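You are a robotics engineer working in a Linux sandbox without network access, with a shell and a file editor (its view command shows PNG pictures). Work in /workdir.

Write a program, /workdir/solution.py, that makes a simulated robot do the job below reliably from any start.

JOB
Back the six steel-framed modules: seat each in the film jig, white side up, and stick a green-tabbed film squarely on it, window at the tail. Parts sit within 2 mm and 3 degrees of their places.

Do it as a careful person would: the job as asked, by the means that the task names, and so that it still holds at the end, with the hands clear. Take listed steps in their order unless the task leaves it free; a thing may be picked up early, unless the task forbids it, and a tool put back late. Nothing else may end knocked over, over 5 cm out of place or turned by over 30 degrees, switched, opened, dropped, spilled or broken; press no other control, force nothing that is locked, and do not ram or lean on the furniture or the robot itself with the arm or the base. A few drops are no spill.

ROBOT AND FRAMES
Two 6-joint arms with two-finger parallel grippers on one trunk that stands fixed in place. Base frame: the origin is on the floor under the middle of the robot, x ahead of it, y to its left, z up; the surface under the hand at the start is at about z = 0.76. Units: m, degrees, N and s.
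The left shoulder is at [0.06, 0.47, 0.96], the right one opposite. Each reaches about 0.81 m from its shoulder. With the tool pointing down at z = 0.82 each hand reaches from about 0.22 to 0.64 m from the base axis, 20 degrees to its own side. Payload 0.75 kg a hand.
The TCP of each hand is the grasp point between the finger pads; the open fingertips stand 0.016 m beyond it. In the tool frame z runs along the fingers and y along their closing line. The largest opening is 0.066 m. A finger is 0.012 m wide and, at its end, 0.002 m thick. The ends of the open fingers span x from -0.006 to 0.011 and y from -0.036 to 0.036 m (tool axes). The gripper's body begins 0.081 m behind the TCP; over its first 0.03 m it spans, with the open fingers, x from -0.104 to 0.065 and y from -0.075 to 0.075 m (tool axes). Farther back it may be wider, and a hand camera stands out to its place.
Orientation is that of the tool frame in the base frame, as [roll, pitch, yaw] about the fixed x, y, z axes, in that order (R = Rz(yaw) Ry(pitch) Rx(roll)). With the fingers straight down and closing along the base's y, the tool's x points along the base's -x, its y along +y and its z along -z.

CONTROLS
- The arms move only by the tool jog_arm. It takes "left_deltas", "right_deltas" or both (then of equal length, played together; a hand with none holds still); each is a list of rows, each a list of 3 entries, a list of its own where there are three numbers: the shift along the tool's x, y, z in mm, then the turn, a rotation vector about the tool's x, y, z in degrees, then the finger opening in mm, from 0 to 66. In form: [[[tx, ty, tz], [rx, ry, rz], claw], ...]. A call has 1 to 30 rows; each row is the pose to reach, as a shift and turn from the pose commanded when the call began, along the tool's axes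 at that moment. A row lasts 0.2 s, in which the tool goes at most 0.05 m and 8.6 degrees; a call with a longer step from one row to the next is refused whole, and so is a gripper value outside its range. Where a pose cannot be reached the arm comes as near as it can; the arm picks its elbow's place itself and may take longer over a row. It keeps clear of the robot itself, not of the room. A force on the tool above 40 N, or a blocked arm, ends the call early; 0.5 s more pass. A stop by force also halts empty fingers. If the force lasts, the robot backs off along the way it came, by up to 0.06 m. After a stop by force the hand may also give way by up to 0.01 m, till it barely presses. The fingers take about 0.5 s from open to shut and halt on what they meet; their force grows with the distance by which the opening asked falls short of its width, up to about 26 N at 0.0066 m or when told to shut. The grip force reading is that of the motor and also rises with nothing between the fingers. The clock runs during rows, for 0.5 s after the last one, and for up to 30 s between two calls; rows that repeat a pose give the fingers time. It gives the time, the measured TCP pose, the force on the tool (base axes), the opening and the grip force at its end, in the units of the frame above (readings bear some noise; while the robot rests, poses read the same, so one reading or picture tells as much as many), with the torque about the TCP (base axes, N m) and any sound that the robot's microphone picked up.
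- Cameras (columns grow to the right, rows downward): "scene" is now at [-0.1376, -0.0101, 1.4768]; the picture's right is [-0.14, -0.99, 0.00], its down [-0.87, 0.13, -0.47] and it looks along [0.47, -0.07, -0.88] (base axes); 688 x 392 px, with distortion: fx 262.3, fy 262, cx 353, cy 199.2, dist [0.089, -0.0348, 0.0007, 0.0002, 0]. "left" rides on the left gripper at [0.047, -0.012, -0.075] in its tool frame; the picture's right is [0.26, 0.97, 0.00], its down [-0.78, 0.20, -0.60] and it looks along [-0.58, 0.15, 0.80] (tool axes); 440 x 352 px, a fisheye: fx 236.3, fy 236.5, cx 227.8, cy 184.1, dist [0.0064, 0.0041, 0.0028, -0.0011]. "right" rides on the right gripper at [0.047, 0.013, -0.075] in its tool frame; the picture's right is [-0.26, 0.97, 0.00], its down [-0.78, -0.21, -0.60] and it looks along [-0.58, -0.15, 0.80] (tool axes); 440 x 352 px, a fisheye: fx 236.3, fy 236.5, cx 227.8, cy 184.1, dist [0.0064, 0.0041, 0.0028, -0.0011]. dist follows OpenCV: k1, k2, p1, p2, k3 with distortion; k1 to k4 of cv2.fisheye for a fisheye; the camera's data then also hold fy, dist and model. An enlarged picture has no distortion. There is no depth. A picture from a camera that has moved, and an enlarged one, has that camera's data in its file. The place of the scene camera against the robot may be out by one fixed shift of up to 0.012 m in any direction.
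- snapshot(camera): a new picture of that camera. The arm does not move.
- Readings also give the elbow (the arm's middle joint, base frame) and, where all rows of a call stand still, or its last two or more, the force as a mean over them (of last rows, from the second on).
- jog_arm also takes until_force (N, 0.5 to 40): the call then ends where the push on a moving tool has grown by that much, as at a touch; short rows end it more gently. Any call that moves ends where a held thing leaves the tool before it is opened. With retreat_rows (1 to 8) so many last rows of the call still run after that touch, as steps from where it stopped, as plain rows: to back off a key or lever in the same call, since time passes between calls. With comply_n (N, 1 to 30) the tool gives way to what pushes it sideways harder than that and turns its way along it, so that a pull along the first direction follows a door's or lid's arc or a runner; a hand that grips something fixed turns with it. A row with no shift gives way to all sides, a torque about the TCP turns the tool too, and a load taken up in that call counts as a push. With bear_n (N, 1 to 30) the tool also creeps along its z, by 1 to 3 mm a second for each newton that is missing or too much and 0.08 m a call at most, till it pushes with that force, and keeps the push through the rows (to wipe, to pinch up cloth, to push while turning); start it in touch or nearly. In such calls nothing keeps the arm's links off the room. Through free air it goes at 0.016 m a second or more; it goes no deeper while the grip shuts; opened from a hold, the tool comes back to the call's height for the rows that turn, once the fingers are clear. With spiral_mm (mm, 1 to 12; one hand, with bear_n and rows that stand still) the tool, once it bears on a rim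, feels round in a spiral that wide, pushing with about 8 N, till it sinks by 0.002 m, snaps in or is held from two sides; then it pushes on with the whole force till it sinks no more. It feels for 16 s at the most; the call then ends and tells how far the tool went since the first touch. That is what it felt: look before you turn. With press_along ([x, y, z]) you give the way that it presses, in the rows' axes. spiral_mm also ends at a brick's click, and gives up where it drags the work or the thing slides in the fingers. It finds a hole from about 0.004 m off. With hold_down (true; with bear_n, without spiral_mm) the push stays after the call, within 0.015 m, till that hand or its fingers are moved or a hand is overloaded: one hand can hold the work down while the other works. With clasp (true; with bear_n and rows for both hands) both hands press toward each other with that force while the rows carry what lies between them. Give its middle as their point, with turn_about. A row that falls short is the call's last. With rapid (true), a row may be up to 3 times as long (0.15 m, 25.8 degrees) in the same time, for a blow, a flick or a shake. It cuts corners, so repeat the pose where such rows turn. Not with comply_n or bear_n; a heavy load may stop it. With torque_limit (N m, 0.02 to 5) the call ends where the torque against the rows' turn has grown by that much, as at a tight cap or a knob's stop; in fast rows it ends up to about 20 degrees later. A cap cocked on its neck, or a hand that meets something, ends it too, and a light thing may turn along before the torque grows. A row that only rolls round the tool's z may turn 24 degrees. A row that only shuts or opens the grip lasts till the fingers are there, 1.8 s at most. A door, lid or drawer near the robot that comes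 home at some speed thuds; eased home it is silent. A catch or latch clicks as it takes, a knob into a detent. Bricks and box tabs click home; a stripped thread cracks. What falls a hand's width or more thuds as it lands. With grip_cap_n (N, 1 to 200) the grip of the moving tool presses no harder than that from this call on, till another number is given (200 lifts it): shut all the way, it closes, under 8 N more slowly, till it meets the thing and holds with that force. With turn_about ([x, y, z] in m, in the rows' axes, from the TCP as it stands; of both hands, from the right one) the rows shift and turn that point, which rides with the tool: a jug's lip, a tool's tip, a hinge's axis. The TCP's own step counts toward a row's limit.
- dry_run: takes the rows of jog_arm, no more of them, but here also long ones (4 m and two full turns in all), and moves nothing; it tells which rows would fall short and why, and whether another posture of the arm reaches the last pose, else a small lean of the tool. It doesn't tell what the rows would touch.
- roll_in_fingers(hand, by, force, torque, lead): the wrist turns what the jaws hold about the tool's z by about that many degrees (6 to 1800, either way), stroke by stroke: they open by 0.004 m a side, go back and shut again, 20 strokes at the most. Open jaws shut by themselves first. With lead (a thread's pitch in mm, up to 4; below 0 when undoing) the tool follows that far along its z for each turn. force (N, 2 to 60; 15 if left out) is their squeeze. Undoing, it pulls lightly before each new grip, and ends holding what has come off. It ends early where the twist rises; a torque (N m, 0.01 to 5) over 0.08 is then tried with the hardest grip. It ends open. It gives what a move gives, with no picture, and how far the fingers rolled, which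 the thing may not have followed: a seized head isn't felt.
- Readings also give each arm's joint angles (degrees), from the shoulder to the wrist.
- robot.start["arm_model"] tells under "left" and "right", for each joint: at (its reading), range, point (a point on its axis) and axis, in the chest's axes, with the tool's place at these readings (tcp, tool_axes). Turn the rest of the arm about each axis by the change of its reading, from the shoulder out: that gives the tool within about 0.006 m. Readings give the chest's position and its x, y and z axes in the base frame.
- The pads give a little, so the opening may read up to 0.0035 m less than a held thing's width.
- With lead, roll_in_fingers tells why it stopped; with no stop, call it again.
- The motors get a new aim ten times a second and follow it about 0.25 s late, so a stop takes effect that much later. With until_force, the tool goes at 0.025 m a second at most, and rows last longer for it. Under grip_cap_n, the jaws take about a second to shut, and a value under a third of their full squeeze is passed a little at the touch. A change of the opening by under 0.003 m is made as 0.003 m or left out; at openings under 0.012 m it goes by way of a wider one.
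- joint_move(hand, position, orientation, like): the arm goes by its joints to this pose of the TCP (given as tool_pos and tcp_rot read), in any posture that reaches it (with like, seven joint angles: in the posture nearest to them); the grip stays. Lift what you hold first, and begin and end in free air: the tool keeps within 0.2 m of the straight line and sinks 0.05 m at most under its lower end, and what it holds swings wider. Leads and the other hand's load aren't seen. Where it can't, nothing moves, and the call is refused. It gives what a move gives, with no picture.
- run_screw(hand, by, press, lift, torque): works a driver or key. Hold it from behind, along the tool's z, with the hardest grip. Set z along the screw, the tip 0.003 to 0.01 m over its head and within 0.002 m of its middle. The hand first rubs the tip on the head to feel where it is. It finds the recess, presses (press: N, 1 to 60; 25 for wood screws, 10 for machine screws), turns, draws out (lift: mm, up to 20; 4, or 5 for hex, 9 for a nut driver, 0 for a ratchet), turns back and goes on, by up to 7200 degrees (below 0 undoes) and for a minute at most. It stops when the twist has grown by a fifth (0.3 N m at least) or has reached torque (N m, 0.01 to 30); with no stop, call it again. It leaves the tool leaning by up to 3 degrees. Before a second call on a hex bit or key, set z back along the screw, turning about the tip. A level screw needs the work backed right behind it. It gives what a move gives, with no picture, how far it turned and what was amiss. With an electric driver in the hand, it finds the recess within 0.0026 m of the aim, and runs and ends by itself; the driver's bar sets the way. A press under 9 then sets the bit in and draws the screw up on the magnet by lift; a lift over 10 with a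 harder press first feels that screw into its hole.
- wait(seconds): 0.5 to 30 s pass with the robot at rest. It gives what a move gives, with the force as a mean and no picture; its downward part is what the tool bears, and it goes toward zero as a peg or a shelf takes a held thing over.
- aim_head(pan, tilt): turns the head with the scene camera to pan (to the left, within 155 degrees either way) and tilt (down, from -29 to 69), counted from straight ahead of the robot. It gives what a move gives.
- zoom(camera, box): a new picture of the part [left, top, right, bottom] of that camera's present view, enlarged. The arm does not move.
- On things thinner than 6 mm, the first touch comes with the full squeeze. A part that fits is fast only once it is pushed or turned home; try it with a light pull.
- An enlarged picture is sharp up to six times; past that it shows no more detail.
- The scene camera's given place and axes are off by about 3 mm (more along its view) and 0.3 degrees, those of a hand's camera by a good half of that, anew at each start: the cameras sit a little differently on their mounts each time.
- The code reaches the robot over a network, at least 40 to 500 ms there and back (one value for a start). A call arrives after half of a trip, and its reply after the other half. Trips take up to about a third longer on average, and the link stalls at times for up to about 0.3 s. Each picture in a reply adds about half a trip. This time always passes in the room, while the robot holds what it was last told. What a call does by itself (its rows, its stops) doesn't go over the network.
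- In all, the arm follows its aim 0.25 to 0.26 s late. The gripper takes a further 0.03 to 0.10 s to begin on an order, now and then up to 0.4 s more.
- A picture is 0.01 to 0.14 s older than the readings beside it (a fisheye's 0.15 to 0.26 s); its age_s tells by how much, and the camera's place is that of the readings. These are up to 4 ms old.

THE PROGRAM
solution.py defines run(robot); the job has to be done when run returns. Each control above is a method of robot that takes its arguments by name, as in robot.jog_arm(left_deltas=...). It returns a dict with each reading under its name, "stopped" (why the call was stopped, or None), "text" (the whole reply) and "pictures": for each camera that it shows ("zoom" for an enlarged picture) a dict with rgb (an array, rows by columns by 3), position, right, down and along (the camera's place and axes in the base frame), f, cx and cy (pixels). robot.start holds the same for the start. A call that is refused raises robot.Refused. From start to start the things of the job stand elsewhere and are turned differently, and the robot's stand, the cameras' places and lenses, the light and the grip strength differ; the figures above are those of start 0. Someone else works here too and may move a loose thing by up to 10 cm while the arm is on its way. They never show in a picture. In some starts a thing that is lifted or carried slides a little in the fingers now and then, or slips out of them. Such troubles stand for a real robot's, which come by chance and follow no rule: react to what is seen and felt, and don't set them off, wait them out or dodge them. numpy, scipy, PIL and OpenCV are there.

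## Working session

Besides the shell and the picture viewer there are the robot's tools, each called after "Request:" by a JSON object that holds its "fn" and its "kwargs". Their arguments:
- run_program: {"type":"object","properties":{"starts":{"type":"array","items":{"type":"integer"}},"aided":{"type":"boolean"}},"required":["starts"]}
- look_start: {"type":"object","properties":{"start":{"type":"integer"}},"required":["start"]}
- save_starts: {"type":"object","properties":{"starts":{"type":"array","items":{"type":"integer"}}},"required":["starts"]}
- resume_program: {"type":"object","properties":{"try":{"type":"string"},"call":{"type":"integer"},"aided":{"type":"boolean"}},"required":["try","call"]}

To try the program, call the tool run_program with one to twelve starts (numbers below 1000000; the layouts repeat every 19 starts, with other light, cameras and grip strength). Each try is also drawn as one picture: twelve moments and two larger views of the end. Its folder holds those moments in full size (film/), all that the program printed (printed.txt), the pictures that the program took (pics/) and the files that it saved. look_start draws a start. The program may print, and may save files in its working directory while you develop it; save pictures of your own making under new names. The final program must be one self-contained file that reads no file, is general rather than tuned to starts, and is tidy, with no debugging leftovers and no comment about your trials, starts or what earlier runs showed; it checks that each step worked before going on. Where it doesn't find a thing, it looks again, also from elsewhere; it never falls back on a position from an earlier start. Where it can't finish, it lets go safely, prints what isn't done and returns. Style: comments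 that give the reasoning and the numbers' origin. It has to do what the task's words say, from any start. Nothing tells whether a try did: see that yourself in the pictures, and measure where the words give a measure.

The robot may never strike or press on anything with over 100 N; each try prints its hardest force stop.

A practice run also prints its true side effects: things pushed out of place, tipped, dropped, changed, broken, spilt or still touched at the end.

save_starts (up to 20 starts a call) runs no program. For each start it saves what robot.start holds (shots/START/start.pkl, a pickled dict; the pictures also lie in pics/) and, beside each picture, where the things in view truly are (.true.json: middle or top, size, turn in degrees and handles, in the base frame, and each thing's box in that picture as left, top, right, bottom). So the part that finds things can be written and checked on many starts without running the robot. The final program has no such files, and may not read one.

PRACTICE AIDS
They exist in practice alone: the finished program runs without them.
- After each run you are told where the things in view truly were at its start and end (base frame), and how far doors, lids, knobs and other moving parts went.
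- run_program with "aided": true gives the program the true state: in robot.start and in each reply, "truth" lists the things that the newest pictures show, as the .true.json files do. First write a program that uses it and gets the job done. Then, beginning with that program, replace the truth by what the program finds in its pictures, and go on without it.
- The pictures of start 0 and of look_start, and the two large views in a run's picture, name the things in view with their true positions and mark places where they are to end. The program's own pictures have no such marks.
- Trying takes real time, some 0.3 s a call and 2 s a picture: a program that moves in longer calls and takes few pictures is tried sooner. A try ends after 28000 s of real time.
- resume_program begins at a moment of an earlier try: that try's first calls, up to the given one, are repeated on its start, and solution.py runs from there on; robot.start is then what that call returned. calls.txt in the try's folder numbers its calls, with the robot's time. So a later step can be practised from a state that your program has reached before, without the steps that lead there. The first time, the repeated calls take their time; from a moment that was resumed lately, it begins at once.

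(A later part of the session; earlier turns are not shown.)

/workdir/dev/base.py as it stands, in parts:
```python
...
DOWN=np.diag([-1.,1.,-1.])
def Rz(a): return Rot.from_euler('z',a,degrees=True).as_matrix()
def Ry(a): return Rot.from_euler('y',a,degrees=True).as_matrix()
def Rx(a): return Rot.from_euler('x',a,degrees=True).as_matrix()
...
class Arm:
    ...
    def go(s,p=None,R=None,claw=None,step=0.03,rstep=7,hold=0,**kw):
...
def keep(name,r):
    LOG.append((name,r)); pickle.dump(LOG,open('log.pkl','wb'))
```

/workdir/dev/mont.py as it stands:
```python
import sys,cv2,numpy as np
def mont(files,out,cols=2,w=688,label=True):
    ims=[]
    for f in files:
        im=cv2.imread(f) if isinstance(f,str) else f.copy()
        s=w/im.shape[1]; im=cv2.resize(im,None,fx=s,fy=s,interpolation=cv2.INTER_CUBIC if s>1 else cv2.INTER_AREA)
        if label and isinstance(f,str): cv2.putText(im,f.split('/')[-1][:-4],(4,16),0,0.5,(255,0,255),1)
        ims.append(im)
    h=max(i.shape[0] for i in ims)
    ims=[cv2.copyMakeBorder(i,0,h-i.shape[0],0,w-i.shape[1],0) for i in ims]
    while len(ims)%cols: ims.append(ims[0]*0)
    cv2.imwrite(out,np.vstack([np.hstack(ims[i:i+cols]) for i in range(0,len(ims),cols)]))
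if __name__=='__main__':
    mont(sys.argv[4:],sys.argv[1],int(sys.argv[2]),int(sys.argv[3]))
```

View /workdir/v/a.png

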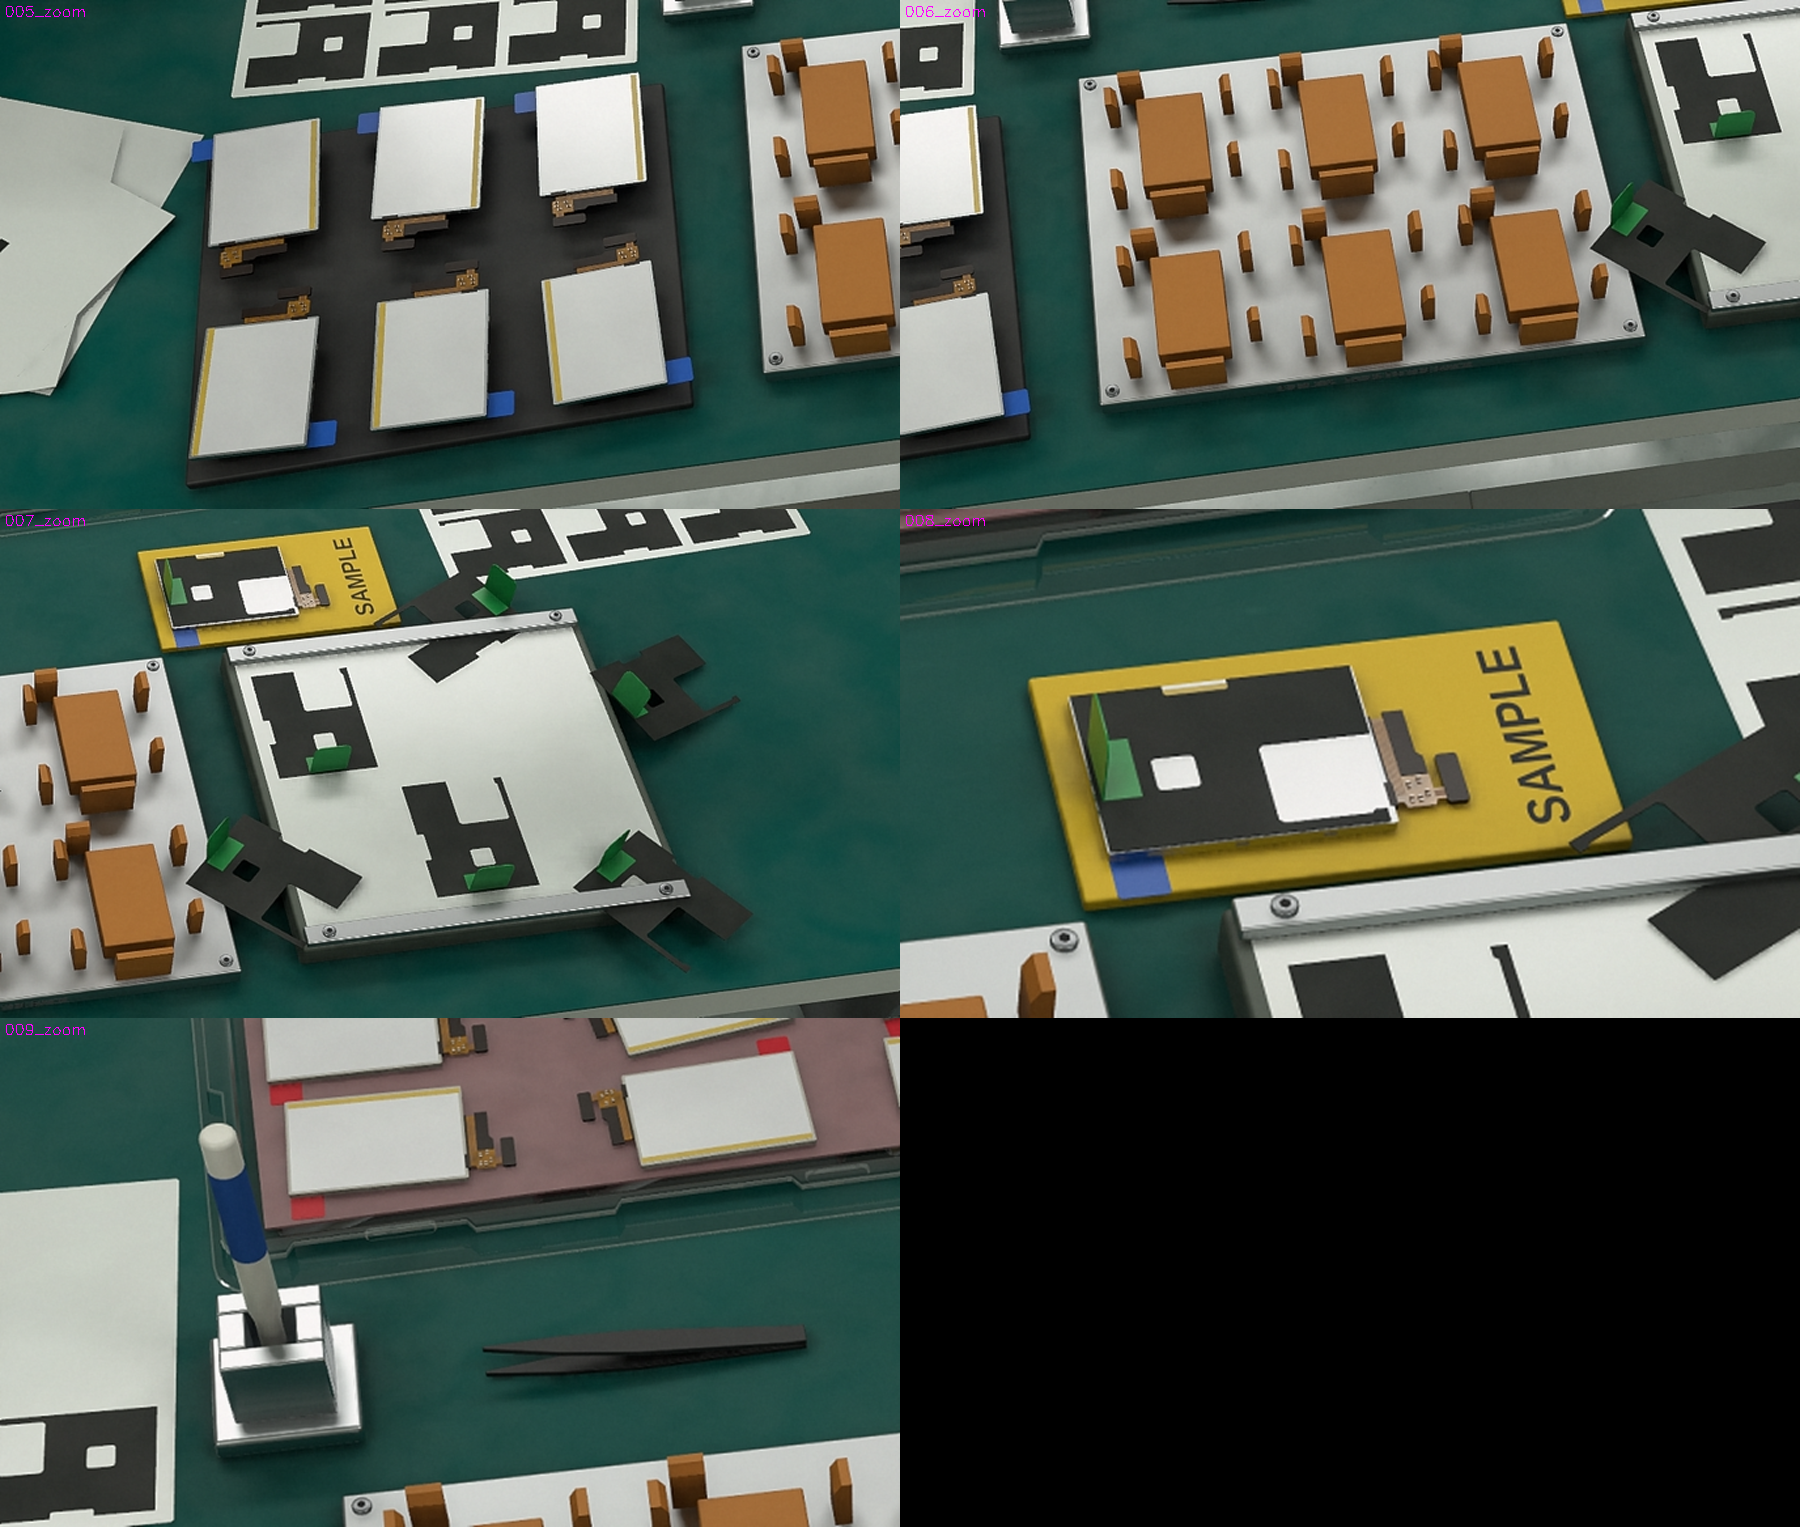

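View /workdir/v/b.png

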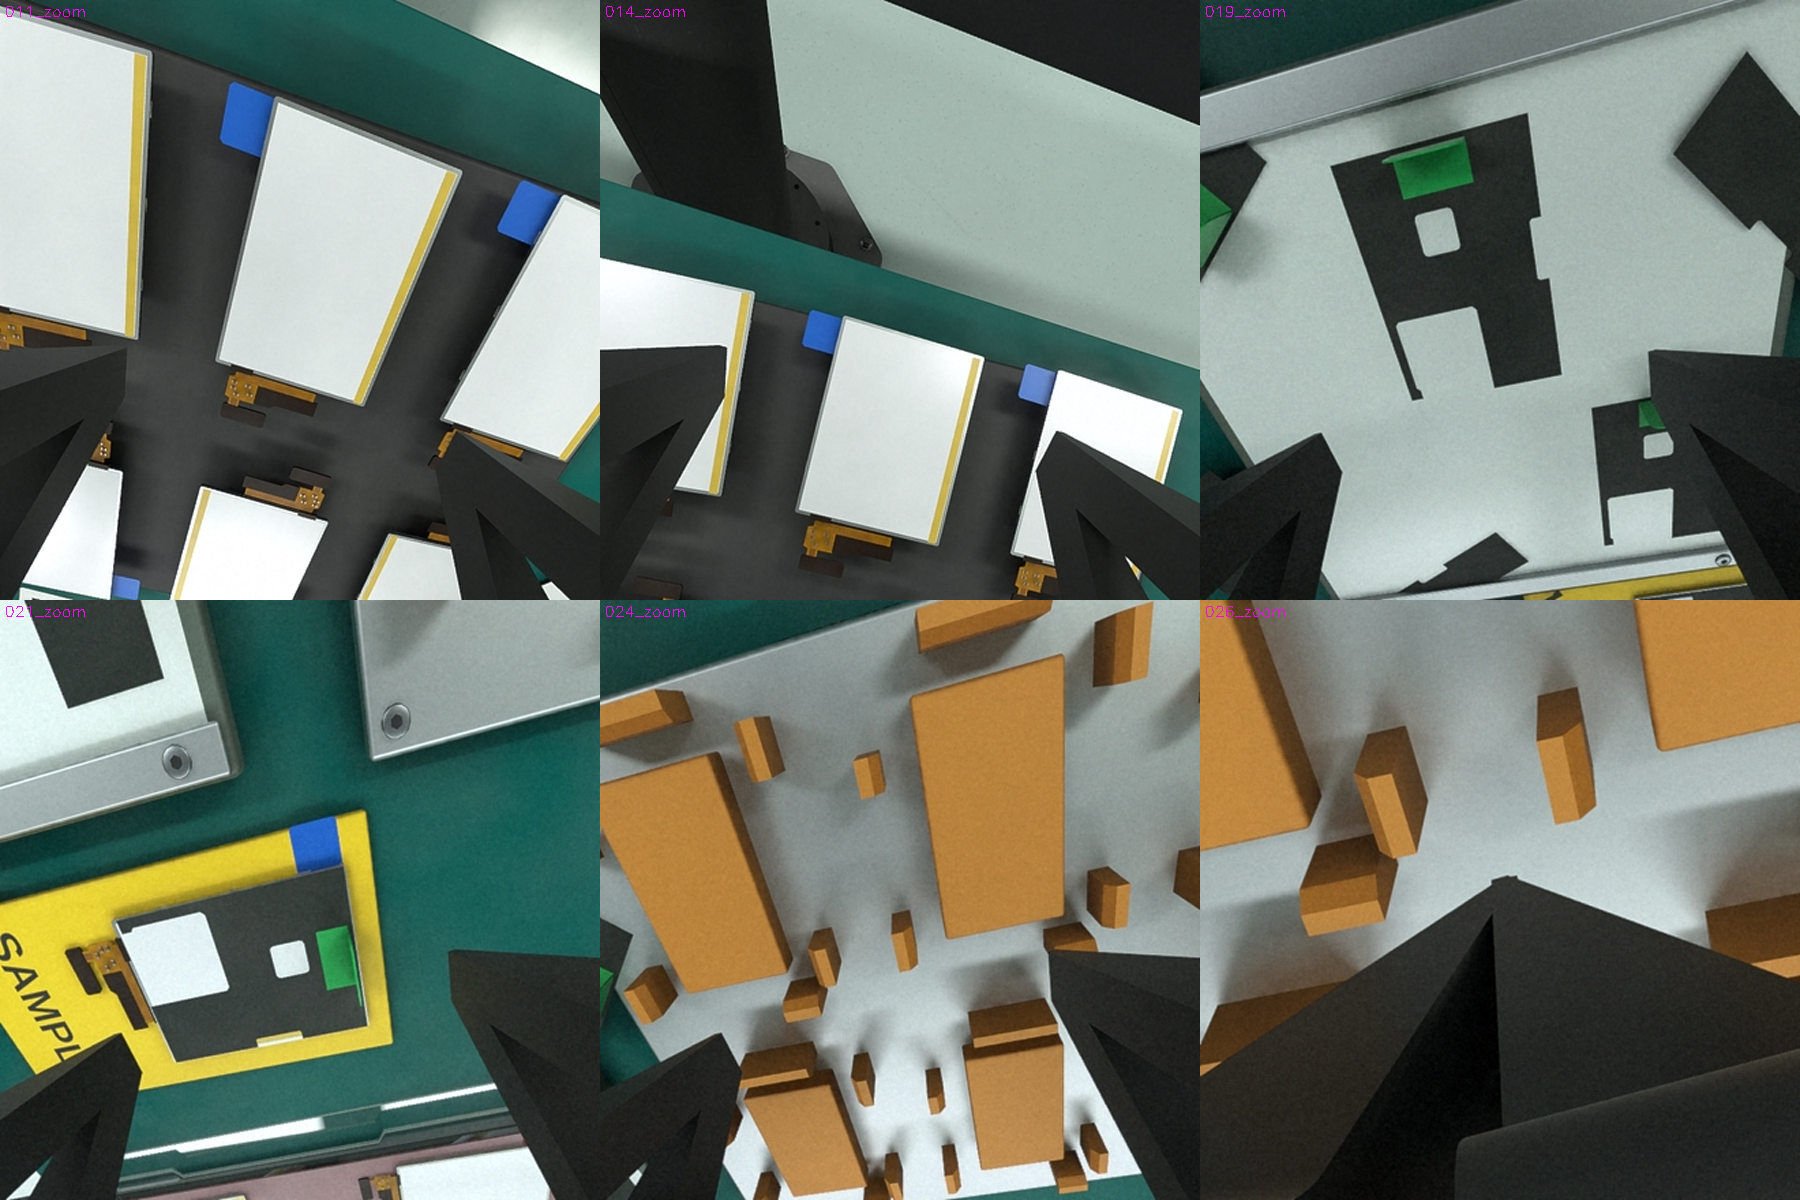

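```bash
cd /workdir; cat > dev/geo.py <<'EOF'
import json,cv2,numpy as np
def load(f):
    c=json.load(open(f+'.json')); c['rgb']=cv2.imread(f+'.png')[:,:,::-1].copy(); return c
def camR(c):
    R=np.array([c['right'],c['down'],c['along']],float).T
    u,s,v=np.linalg.svd(R); return u@v
def proj(c,P,R=None,t=None):
    R=camR(c) if R is None else R; t=np.array(c['position']) if t is None else t
    q=(np.asarray(P,float)-t)@R
    x,y=q[...,0]/q[...,2],q[...,1]/q[...,2]
    if c.get('model')=='fisheye':
        r=np.hypot(q[...,0],q[...,1])+1e-12; th=np.arctan2(r,q[...,2]); k=c['dist']
        td=th*(1+k[0]*th**2+k[1]*th**4+k[2]*th**6+k[3]*th**8); x,y=q[...,0]/r*td,q[...,1]/r*td
    elif c.get('model')=='radial':
        k=c['dist']; r2=x*x+y*y; m=1+k[0]*r2+k[1]*r2*r2
        x,y=x*m+2*k[2]*x*y+k[3]*(r2+2*x*x),y*m+k[2]*(r2+2*y*y)+2*k[3]*x*y
    return np.stack([c['f']*x+c['cx'],c.get('fy',c['f'])*y+c['cy']],-1)
def back(c,uv,z,R=None,t=None):
    R=camR(c) if R is None else R; t=np.array(c['position']) if t is None else t
    uv=np.asarray(uv,float)
    d=np.stack([(uv[...,0]-c['cx'])/c['f'],(uv[...,1]-c['cy'])/c['f'],np.ones(uv.shape[:-1])],-1)@R.T
    return t+d*((z-t[2])/d[...,2])[...,None]
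def ortho(c,x0,x1,y0,y1,z,res,grid=0.01,R=None,t=None):
    xs=np.arange(x1,x0,-res); ys=np.arange(y1,y0,-res)
    P=np.stack(np.broadcast_arrays(xs[:,None],ys[None,:],z),-1)
    uv=proj(c,P,R,t).astype(np.float32)
    im=cv2.remap(c['rgb'][:,:,::-1].copy(),uv[...,0],uv[...,1],cv2.INTER_CUBIC)
    if grid:
        ov=im.copy()
        for x in np.arange(np.ceil(x0/grid),np.floor(x1/grid)+1)*grid:
            r=int(round((x1-x)/res)); cv2.line(ov,(0,r),(im.shape[1],r),(255,0,255),1); cv2.putText(im,'%d'%round(x*1000),(2,r-2),0,0.4,(0,255,255),1)
        for y in np.arange(np.ceil(y0/grid),np.floor(y1/grid)+1)*grid:
            r=int(round((y1-y)/res)); cv2.line(ov,(r,0),(r,im.shape[0]),(255,0,255),1); cv2.putText(im,'%d'%round(y*1000),(r+2,12),0,0.4,(0,255,255),1)
        im=cv2.addWeighted(im,0.7,ov,0.3,0)
    return im
EOF
python3 - <<'EOF'
import sys; sys.path.insert(0,'dev')
from geo import *
P='runs/003_start0/pics/'
a=ortho(load(P+'005_zoom'),0.29,0.41,0.19,0.29,0.780,0.00015)
b=ortho(load(P+'007_zoom'),0.32,0.44,-0.37,-0.27,0.7745,0.00015)
cv2.imwrite('v/a.png',np.hstack([a[:799],b[:799]]))
cv2.imwrite('v/b.png',ortho(load(P+'006_zoom'),0.30,0.53,-0.19,0.13,0.782,0.00025,0.02))
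EOF
```

```text
(no output)
```

View /workdir/v/a.png

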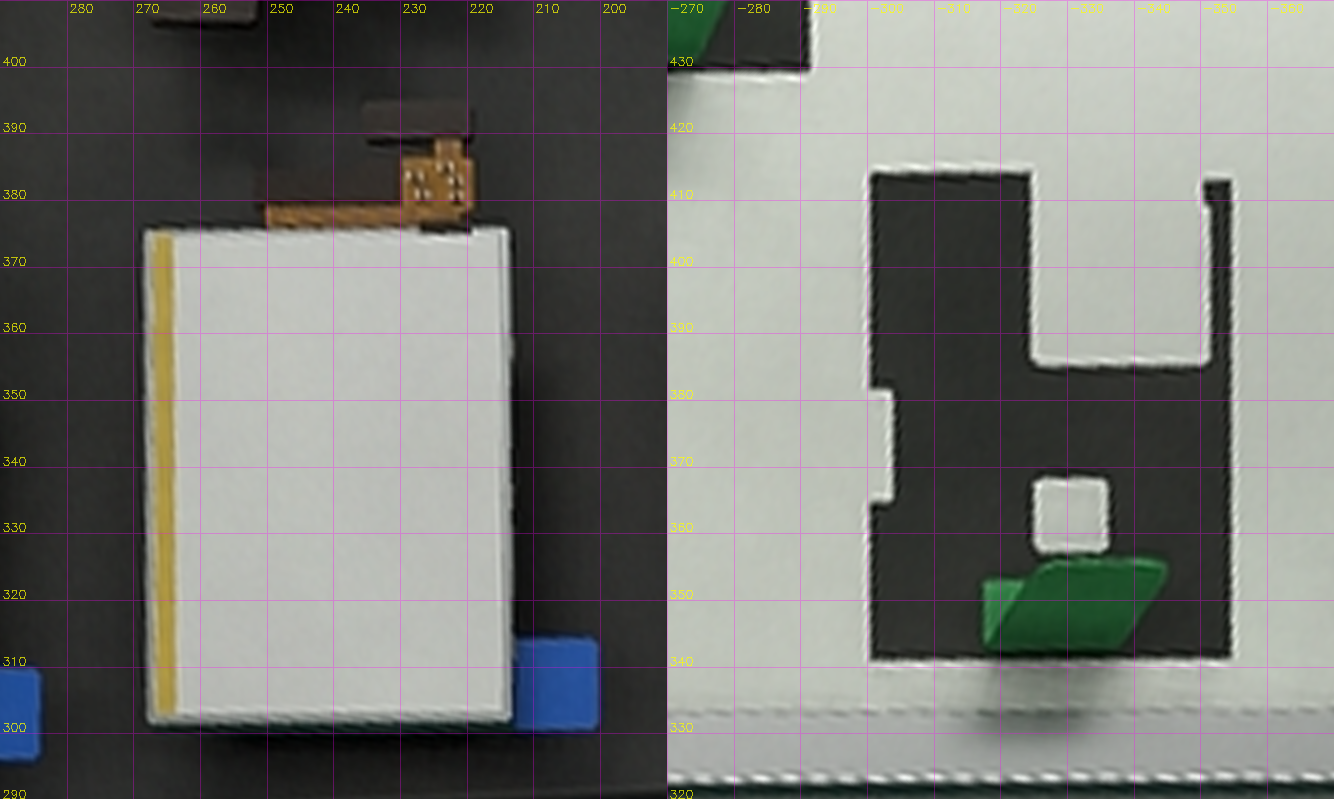

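View /workdir/v/b.png

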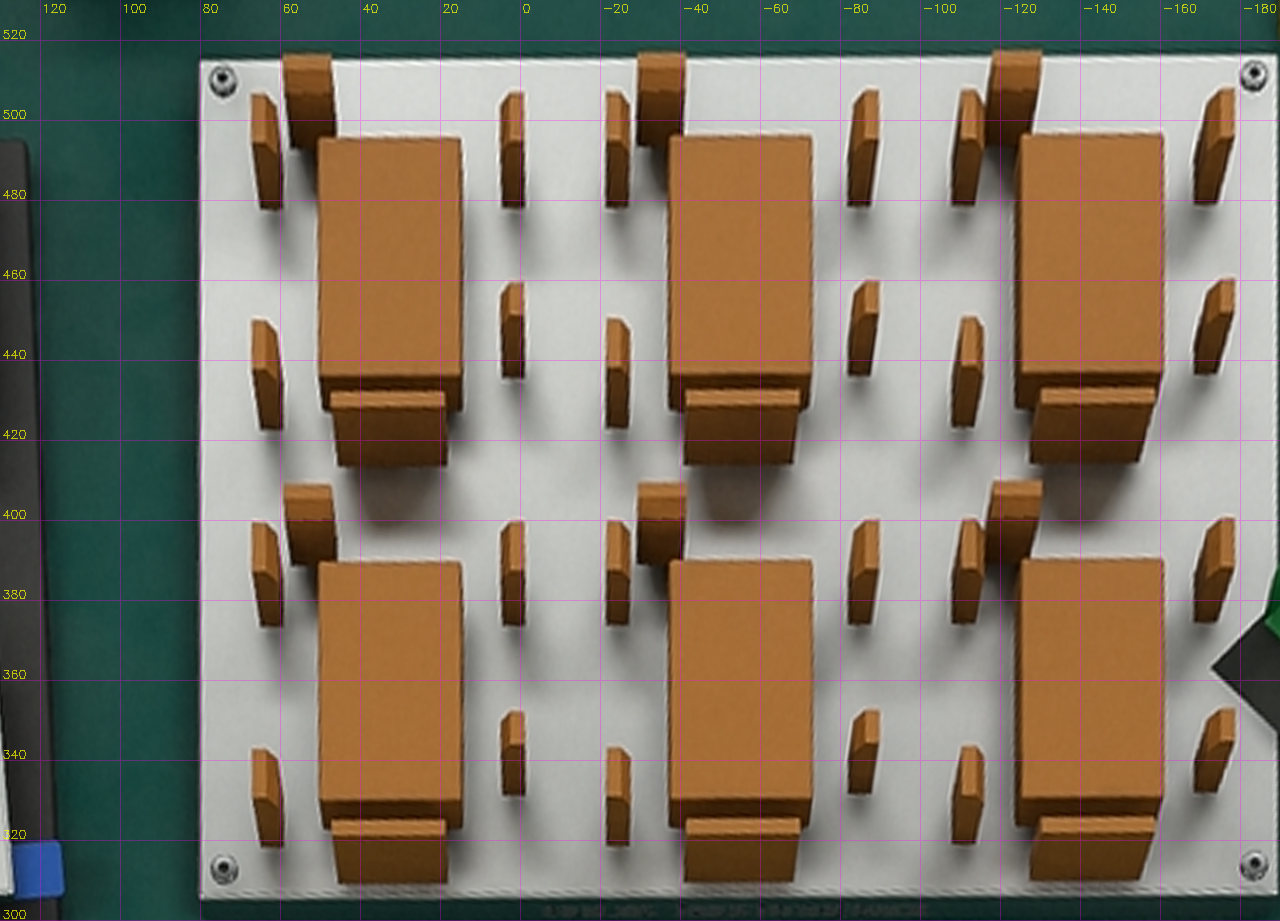

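```bash
cd /workdir; cat dev/base.py > solution.py; cat >> solution.py <<'EOF'
def run(robot):
    L=Arm(robot,'left'); R=Arm(robot,'right')
    def shot(h,box=None):
        r=robot.zoom(camera=h,box=box) if box else robot.snapshot(camera=h); keep(h,r)
    B=[100,10,340,250]
    # gripper seen from the side by the scene camera
    L.go([0.33,0.42,1.02],DOWN)
    R.go([0.25,-0.12,1.05],DOWN)
    R.go([0.25,-0.12,1.05],Rz(90)@DOWN)
    shot('scene',[290,30,460,170])
    R.go([0.25,-0.12,1.05],Rz(90)@Rx(50)@Rz(-90)@Rz(90)@DOWN)
    shot('scene',[290,30,520,170])
    R.go([0.30,-0.10,0.95],DOWN)
    L.go([0.30,0.20,0.97],Rz(-90)@Ry(-45)@DOWN)
    shot('left'); shot('left',[120,60,360,300])
    R.go(claw=0,hold=3)
    shot('left',[120,60,360,300])
    R.go(claw=66,hold=3)
    L.go([0.33,0.42,1.02],DOWN)
    for p,M in [([0.37,-0.138,0.83],DOWN),([0.36,-0.138,0.82],Ry(-25)@DOWN),([0.36,-0.138,0.83],Rz(90)@DOWN),([0.36,-0.138,0.83],Rz(90)@Ry(-25)@DOWN),([0.36,-0.138,0.83],Rz(170)@DOWN),([0.38,-0.138,0.83],Rz(90)@DOWN),([0.38,-0.138,0.83],DOWN),([0.36,-0.138,0.83],Rz(-80)@DOWN)]:
        R.go(p,M); shot('right',B)
    shot('right')
    R.go([0.37,-0.32,0.86],DOWN)
    for p,M in [([0.36,-0.32,0.83],Ry(-25)@DOWN),([0.35,-0.32,0.83],Rz(90)@DOWN),([0.35,-0.32,0.83],Rz(90)@Ry(-25)@DOWN),([0.33,-0.32,0.83],Rz(170)@DOWN)]:
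        R.go(p,M); shot('right',B)
    for w in [66,40,20,8,0]:
        R.go(claw=w,hold=3); shot('right',[110,70,320,210])
EOF
```

```text
(no output)
```

Request:
{"fn": "run_program", "kwargs": {"starts": [0]}}

```text
start 0: the program ran to its end; ended at 78 s after 50 calls; force stops 0; side effects: none; picture: runs/004_start0/film.png
truly, at the start (base frame, m): steel-framed module middle [0.344, 0.325, 0.779], turned -1.0 degrees; green-tabbed film middle [0.361, -0.214, 0.783], turned -136.0 degrees; steel-framed module middle [0.347, 0.241, 0.779], turned 0.0 degrees; green-tabbed film middle [0.374, -0.322, 0.784], turned 0.0 degrees; steel-framed module middle [0.351, 0.158, 0.779], turned 5.0 degrees; green-tabbed film middle [0.318, -0.408, 0.784], turned -146.0 degrees; steel-framed module middle [0.45, 0.342, 0.779], turned -177.0 degrees; green-tabbed film middle [0.462, -0.259, 0.784], turned 0.0 degrees; steel-framed module middle [0.453, 0.258, 0.779], turned 179.0 degrees; green-tabbed film middle [0.519, -0.352, 0.784], turned 118.0 degrees; steel-framed module middle [0.457, 0.174, 0.779], turned -178.0 degrees; green-tabbed film middle [0.463, -0.463, 0.777], turned -65.0 degrees; module holder middle [0.4, 0.25, 0.768], turned -88.0 degrees; gel pick-up stick middle [0.582, 0.105, 0.822], turned 90.0 degrees; tweezer leaf middle [0.582, -0.028, 0.767], turned to 5.0 degrees (shut 5.0, open 0.0); plastic tweezers middle [0.582, -0.022, 0.762], turned 90.0 degrees
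truly, at the end (base frame, m): steel-framed module middle [0.344, 0.325, 0.779], turned -1.0 degrees; green-tabbed film middle [0.361, -0.214, 0.783], turned -136.0 degrees; steel-framed module middle [0.347, 0.241, 0.779], turned 0.0 degrees; green-tabbed film middle [0.374, -0.322, 0.784], turned 0.0 degrees; steel-framed module middle [0.351, 0.158, 0.779], turned 5.0 degrees; green-tabbed film middle [0.318, -0.408, 0.784], turned -146.0 degrees; steel-framed module middle [0.45, 0.342, 0.779], turned -177.0 degrees; green-tabbed film middle [0.462, -0.259, 0.784], turned 0.0 degrees; steel-framed module middle [0.453, 0.258, 0.779], turned 179.0 degrees; green-tabbed film middle [0.519, -0.352, 0.784], turned 118.0 degrees; steel-framed module middle [0.457, 0.174, 0.779], turned -178.0 degrees; green-tabbed film middle [0.463, -0.463, 0.777], turned -65.0 degrees; fresh backing film middle [0.592, -0.407, 0.761], turned 93.0 degrees; spent liner middle [0.459, 0.529, 0.761], its own corners [[0.458, 0.389, 0.763], [0.594, 0.565, 0.762], [0.461, 0.667, 0.77], [0.325, 0.492, 0.76]], 100% lying open; spent liner middle [0.45, 0.541, 0.761], its own corners [[0.526, 0.424, 0.762], [0.542, 0.645, 0.763], [0.374, 0.657, 0.76], [0.358, 0.436, 0.765]], 100% lying open; module holder middle [0.4, 0.25, 0.768], turned -88.0 degrees
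truly, parts that move: tweezer leaf turns from 5 (shut) to 0 (open) degrees: 5 at the start, 5 to 5 on the way, 5 at the end
3.3, 36.2, -76.0] stop=None
go [ 0.36  -0.138  0.83 ] t=40.8 right p=[0.3596, -0.1388, 0.8321] r=[-179.8, 0.0, -10.4] F=[-6.6, -8.1, 0.4] w=0.0658 g=0.1 j=[47.8, 28.3, 0.0, 94.8, 0.1, 56.7, -121.9] stop=None
go [ 0.38  -0.138  0.83 ] t=44.4 right p=[0.3785, -0.1384, 0.8317] r=[179.9, 0.0, -89.6] F=[-5.4, -6.2, 1.3] w=0.0658 g=0.1 j=[46.2, 30.6, 0.0, 90.8, 0.0, 58.7, -44.3] stop=None
go [ 0.38  -0.138  0.83 ] t=48.2 right p=[0.379, -0.1378, 0.8321] r=[179.9, -0.1, -179.7] F=[-3.4, -3.5, 1.5] w=0.0658 g=0.0 j=[46.1, 30.7, 0.0, 90.6, 0.2, 58.7, 45.7] stop=None
go [ 0.36  -0.138  0.83 ] t=51.8 right p=[0.3612, -0.1381, 0.8246] r=[-179.2, 0.6, 100.1] F=[8.2, 8.8, -3.4] w=0.0658 g=0.0 j=[47.7, 30.0, 0.0, 93.6, 0.1, 57.4, 127.5] stop=None
go [ 0.37 -0.32  0.86] t=55.7 right p=[0.3702, -0.3173, 0.8574] r=[179.6, -0.5, 179.8] F=[7.5, 4.7, -1.9] w=0.0658 g=0.0 j=[25.9, 10.3, 0.0, 118.3, 0.7, 51.7, 25.6] stop=None
go [ 0.36 -0.32  0.83] t=57.3 right p=[0.3617, -0.3179, 0.8301] r=[179.4, 24.5, 178.8] F=[5.6, 3.8, -2.1] w=0.0658 g=0.2 j=[34.7, 5.4, 0.0, 138.1, -41.4, 20.8, 72.8] stop=None
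go [ 0.35 -0.32  0.83] t=61.3 right p=[0.3486, -0.3195, 0.8313] r=[-179.8, 0.7, -90.5] F=[-6.6, -3.7, -0.3] w=0.0658 g=0.0 j=[27.3, 10.4, 0.0, 124.9, 0.7, 44.2, -62.8] stop=None
go [ 0.35 -0.32  0.83] t=63.3 right p=[0.3516, -0.3168, 0.831] r=[-179.3, 25.2, -89.2] F=[4.2, 1.4, -2.0] w=0.0658 g=0.1 j=[13.2, 9.9, 0.0, 131.3, 40.2, 39.7, -109.1] stop=None
go [ 0.33 -0.32  0.83] t=66.9 right p=[0.3307, -0.3177, 0.8293] r=[-179.6, 0.5, -10.7] F=[7.6, 3.5, -1.8] w=0.0658 g=0.1 j=[29.0, 8.9, 0.0, 127.8, 0.8, 43.4, -141.0] stop=None
go [ 0.33 -0.32  0.83] t=68.8 right p=[0.3306, -0.318, 0.8293] r=[-179.7, 0.3, -10.4] F=[5.2, 2.0, -3.2] w=0.0658 g=0.0 j=[29.1, 8.8, 0.0, 127.9, 0.6, 43.3, -141.0] stop=None
go [ 0.33 -0.32  0.83] t=71.2 right p=[0.3303, -0.3183, 0.8293] r=[-179.8, 0.2, -10.2] F=[5.3, 2.3, -3.1] w=0.0396 g=0.2 j=[29.1, 8.8, 0.0, 128.0, 0.4, 43.3, -141.0] stop=None
go [ 0.33 -0.32  0.83] t=73.4 right p=[0.3301, -0.318, 0.8291] r=[-179.7, 0.2, -10.2] F=[7.4, 4.6, -1.7] w=0.0197 g=0.0 j=[29.1, 8.7, 0.0, 128.1, 0.5, 43.1, -141.1] stop=None
go [ 0.33 -0.32  0.83] t=75.6 right p=[0.3302, -0.3185, 0.8292] r=[-179.8, 0.1, -10.3] F=[2.8, 1.9, -3.0] w=0.0074 g=0.0 j=[29.1, 8.7, 0.0, 128.1, 0.3, 43.1, -140.9] stop=None
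go [ 0.33 -0.32  0.83] t=77.8 right p=[0.3295, -0.3185, 0.8293] r=[-179.8, 0.3, -10.1] F=[5.4, 3.3, -2.6] w=0.0 g=18.1 j=[29.1, 8.7, 0.0, 128.1, 0.5, 43.2, -141.2] stop=None
```

```bash
cd /workdir; P=runs/004_start0/pics; ls $P/*.png | xargs -n1 basename | tr '\n' ' '; F=($(ls $P/*.png | grep -v 000_)); python3 dev/mont.py v/a.png 3 600 ${F[@]:0:5} ${F[13]};  python3 dev/mont.py v/b.png 4 440 ${F[@]:5:8} ${F[@]:14:4};
```

```text
000_left.png 000_right.png 000_scene.png 005_zoom.png 007_zoom.png 011_left.png 012_zoom.png 015_zoom.png 020_zoom.png 022_zoom.png 025_zoom.png 027_zoom.png 030_zoom.png 032_zoom.png 035_zoom.png 037_zoom.png 038_right.png 042_zoom.png 045_zoom.png 047_zoom.png 050_zoom.png 052_zoom.png 054_zoom.png 057_zoom.png 059_zoom.png 061_zoom.png 
```

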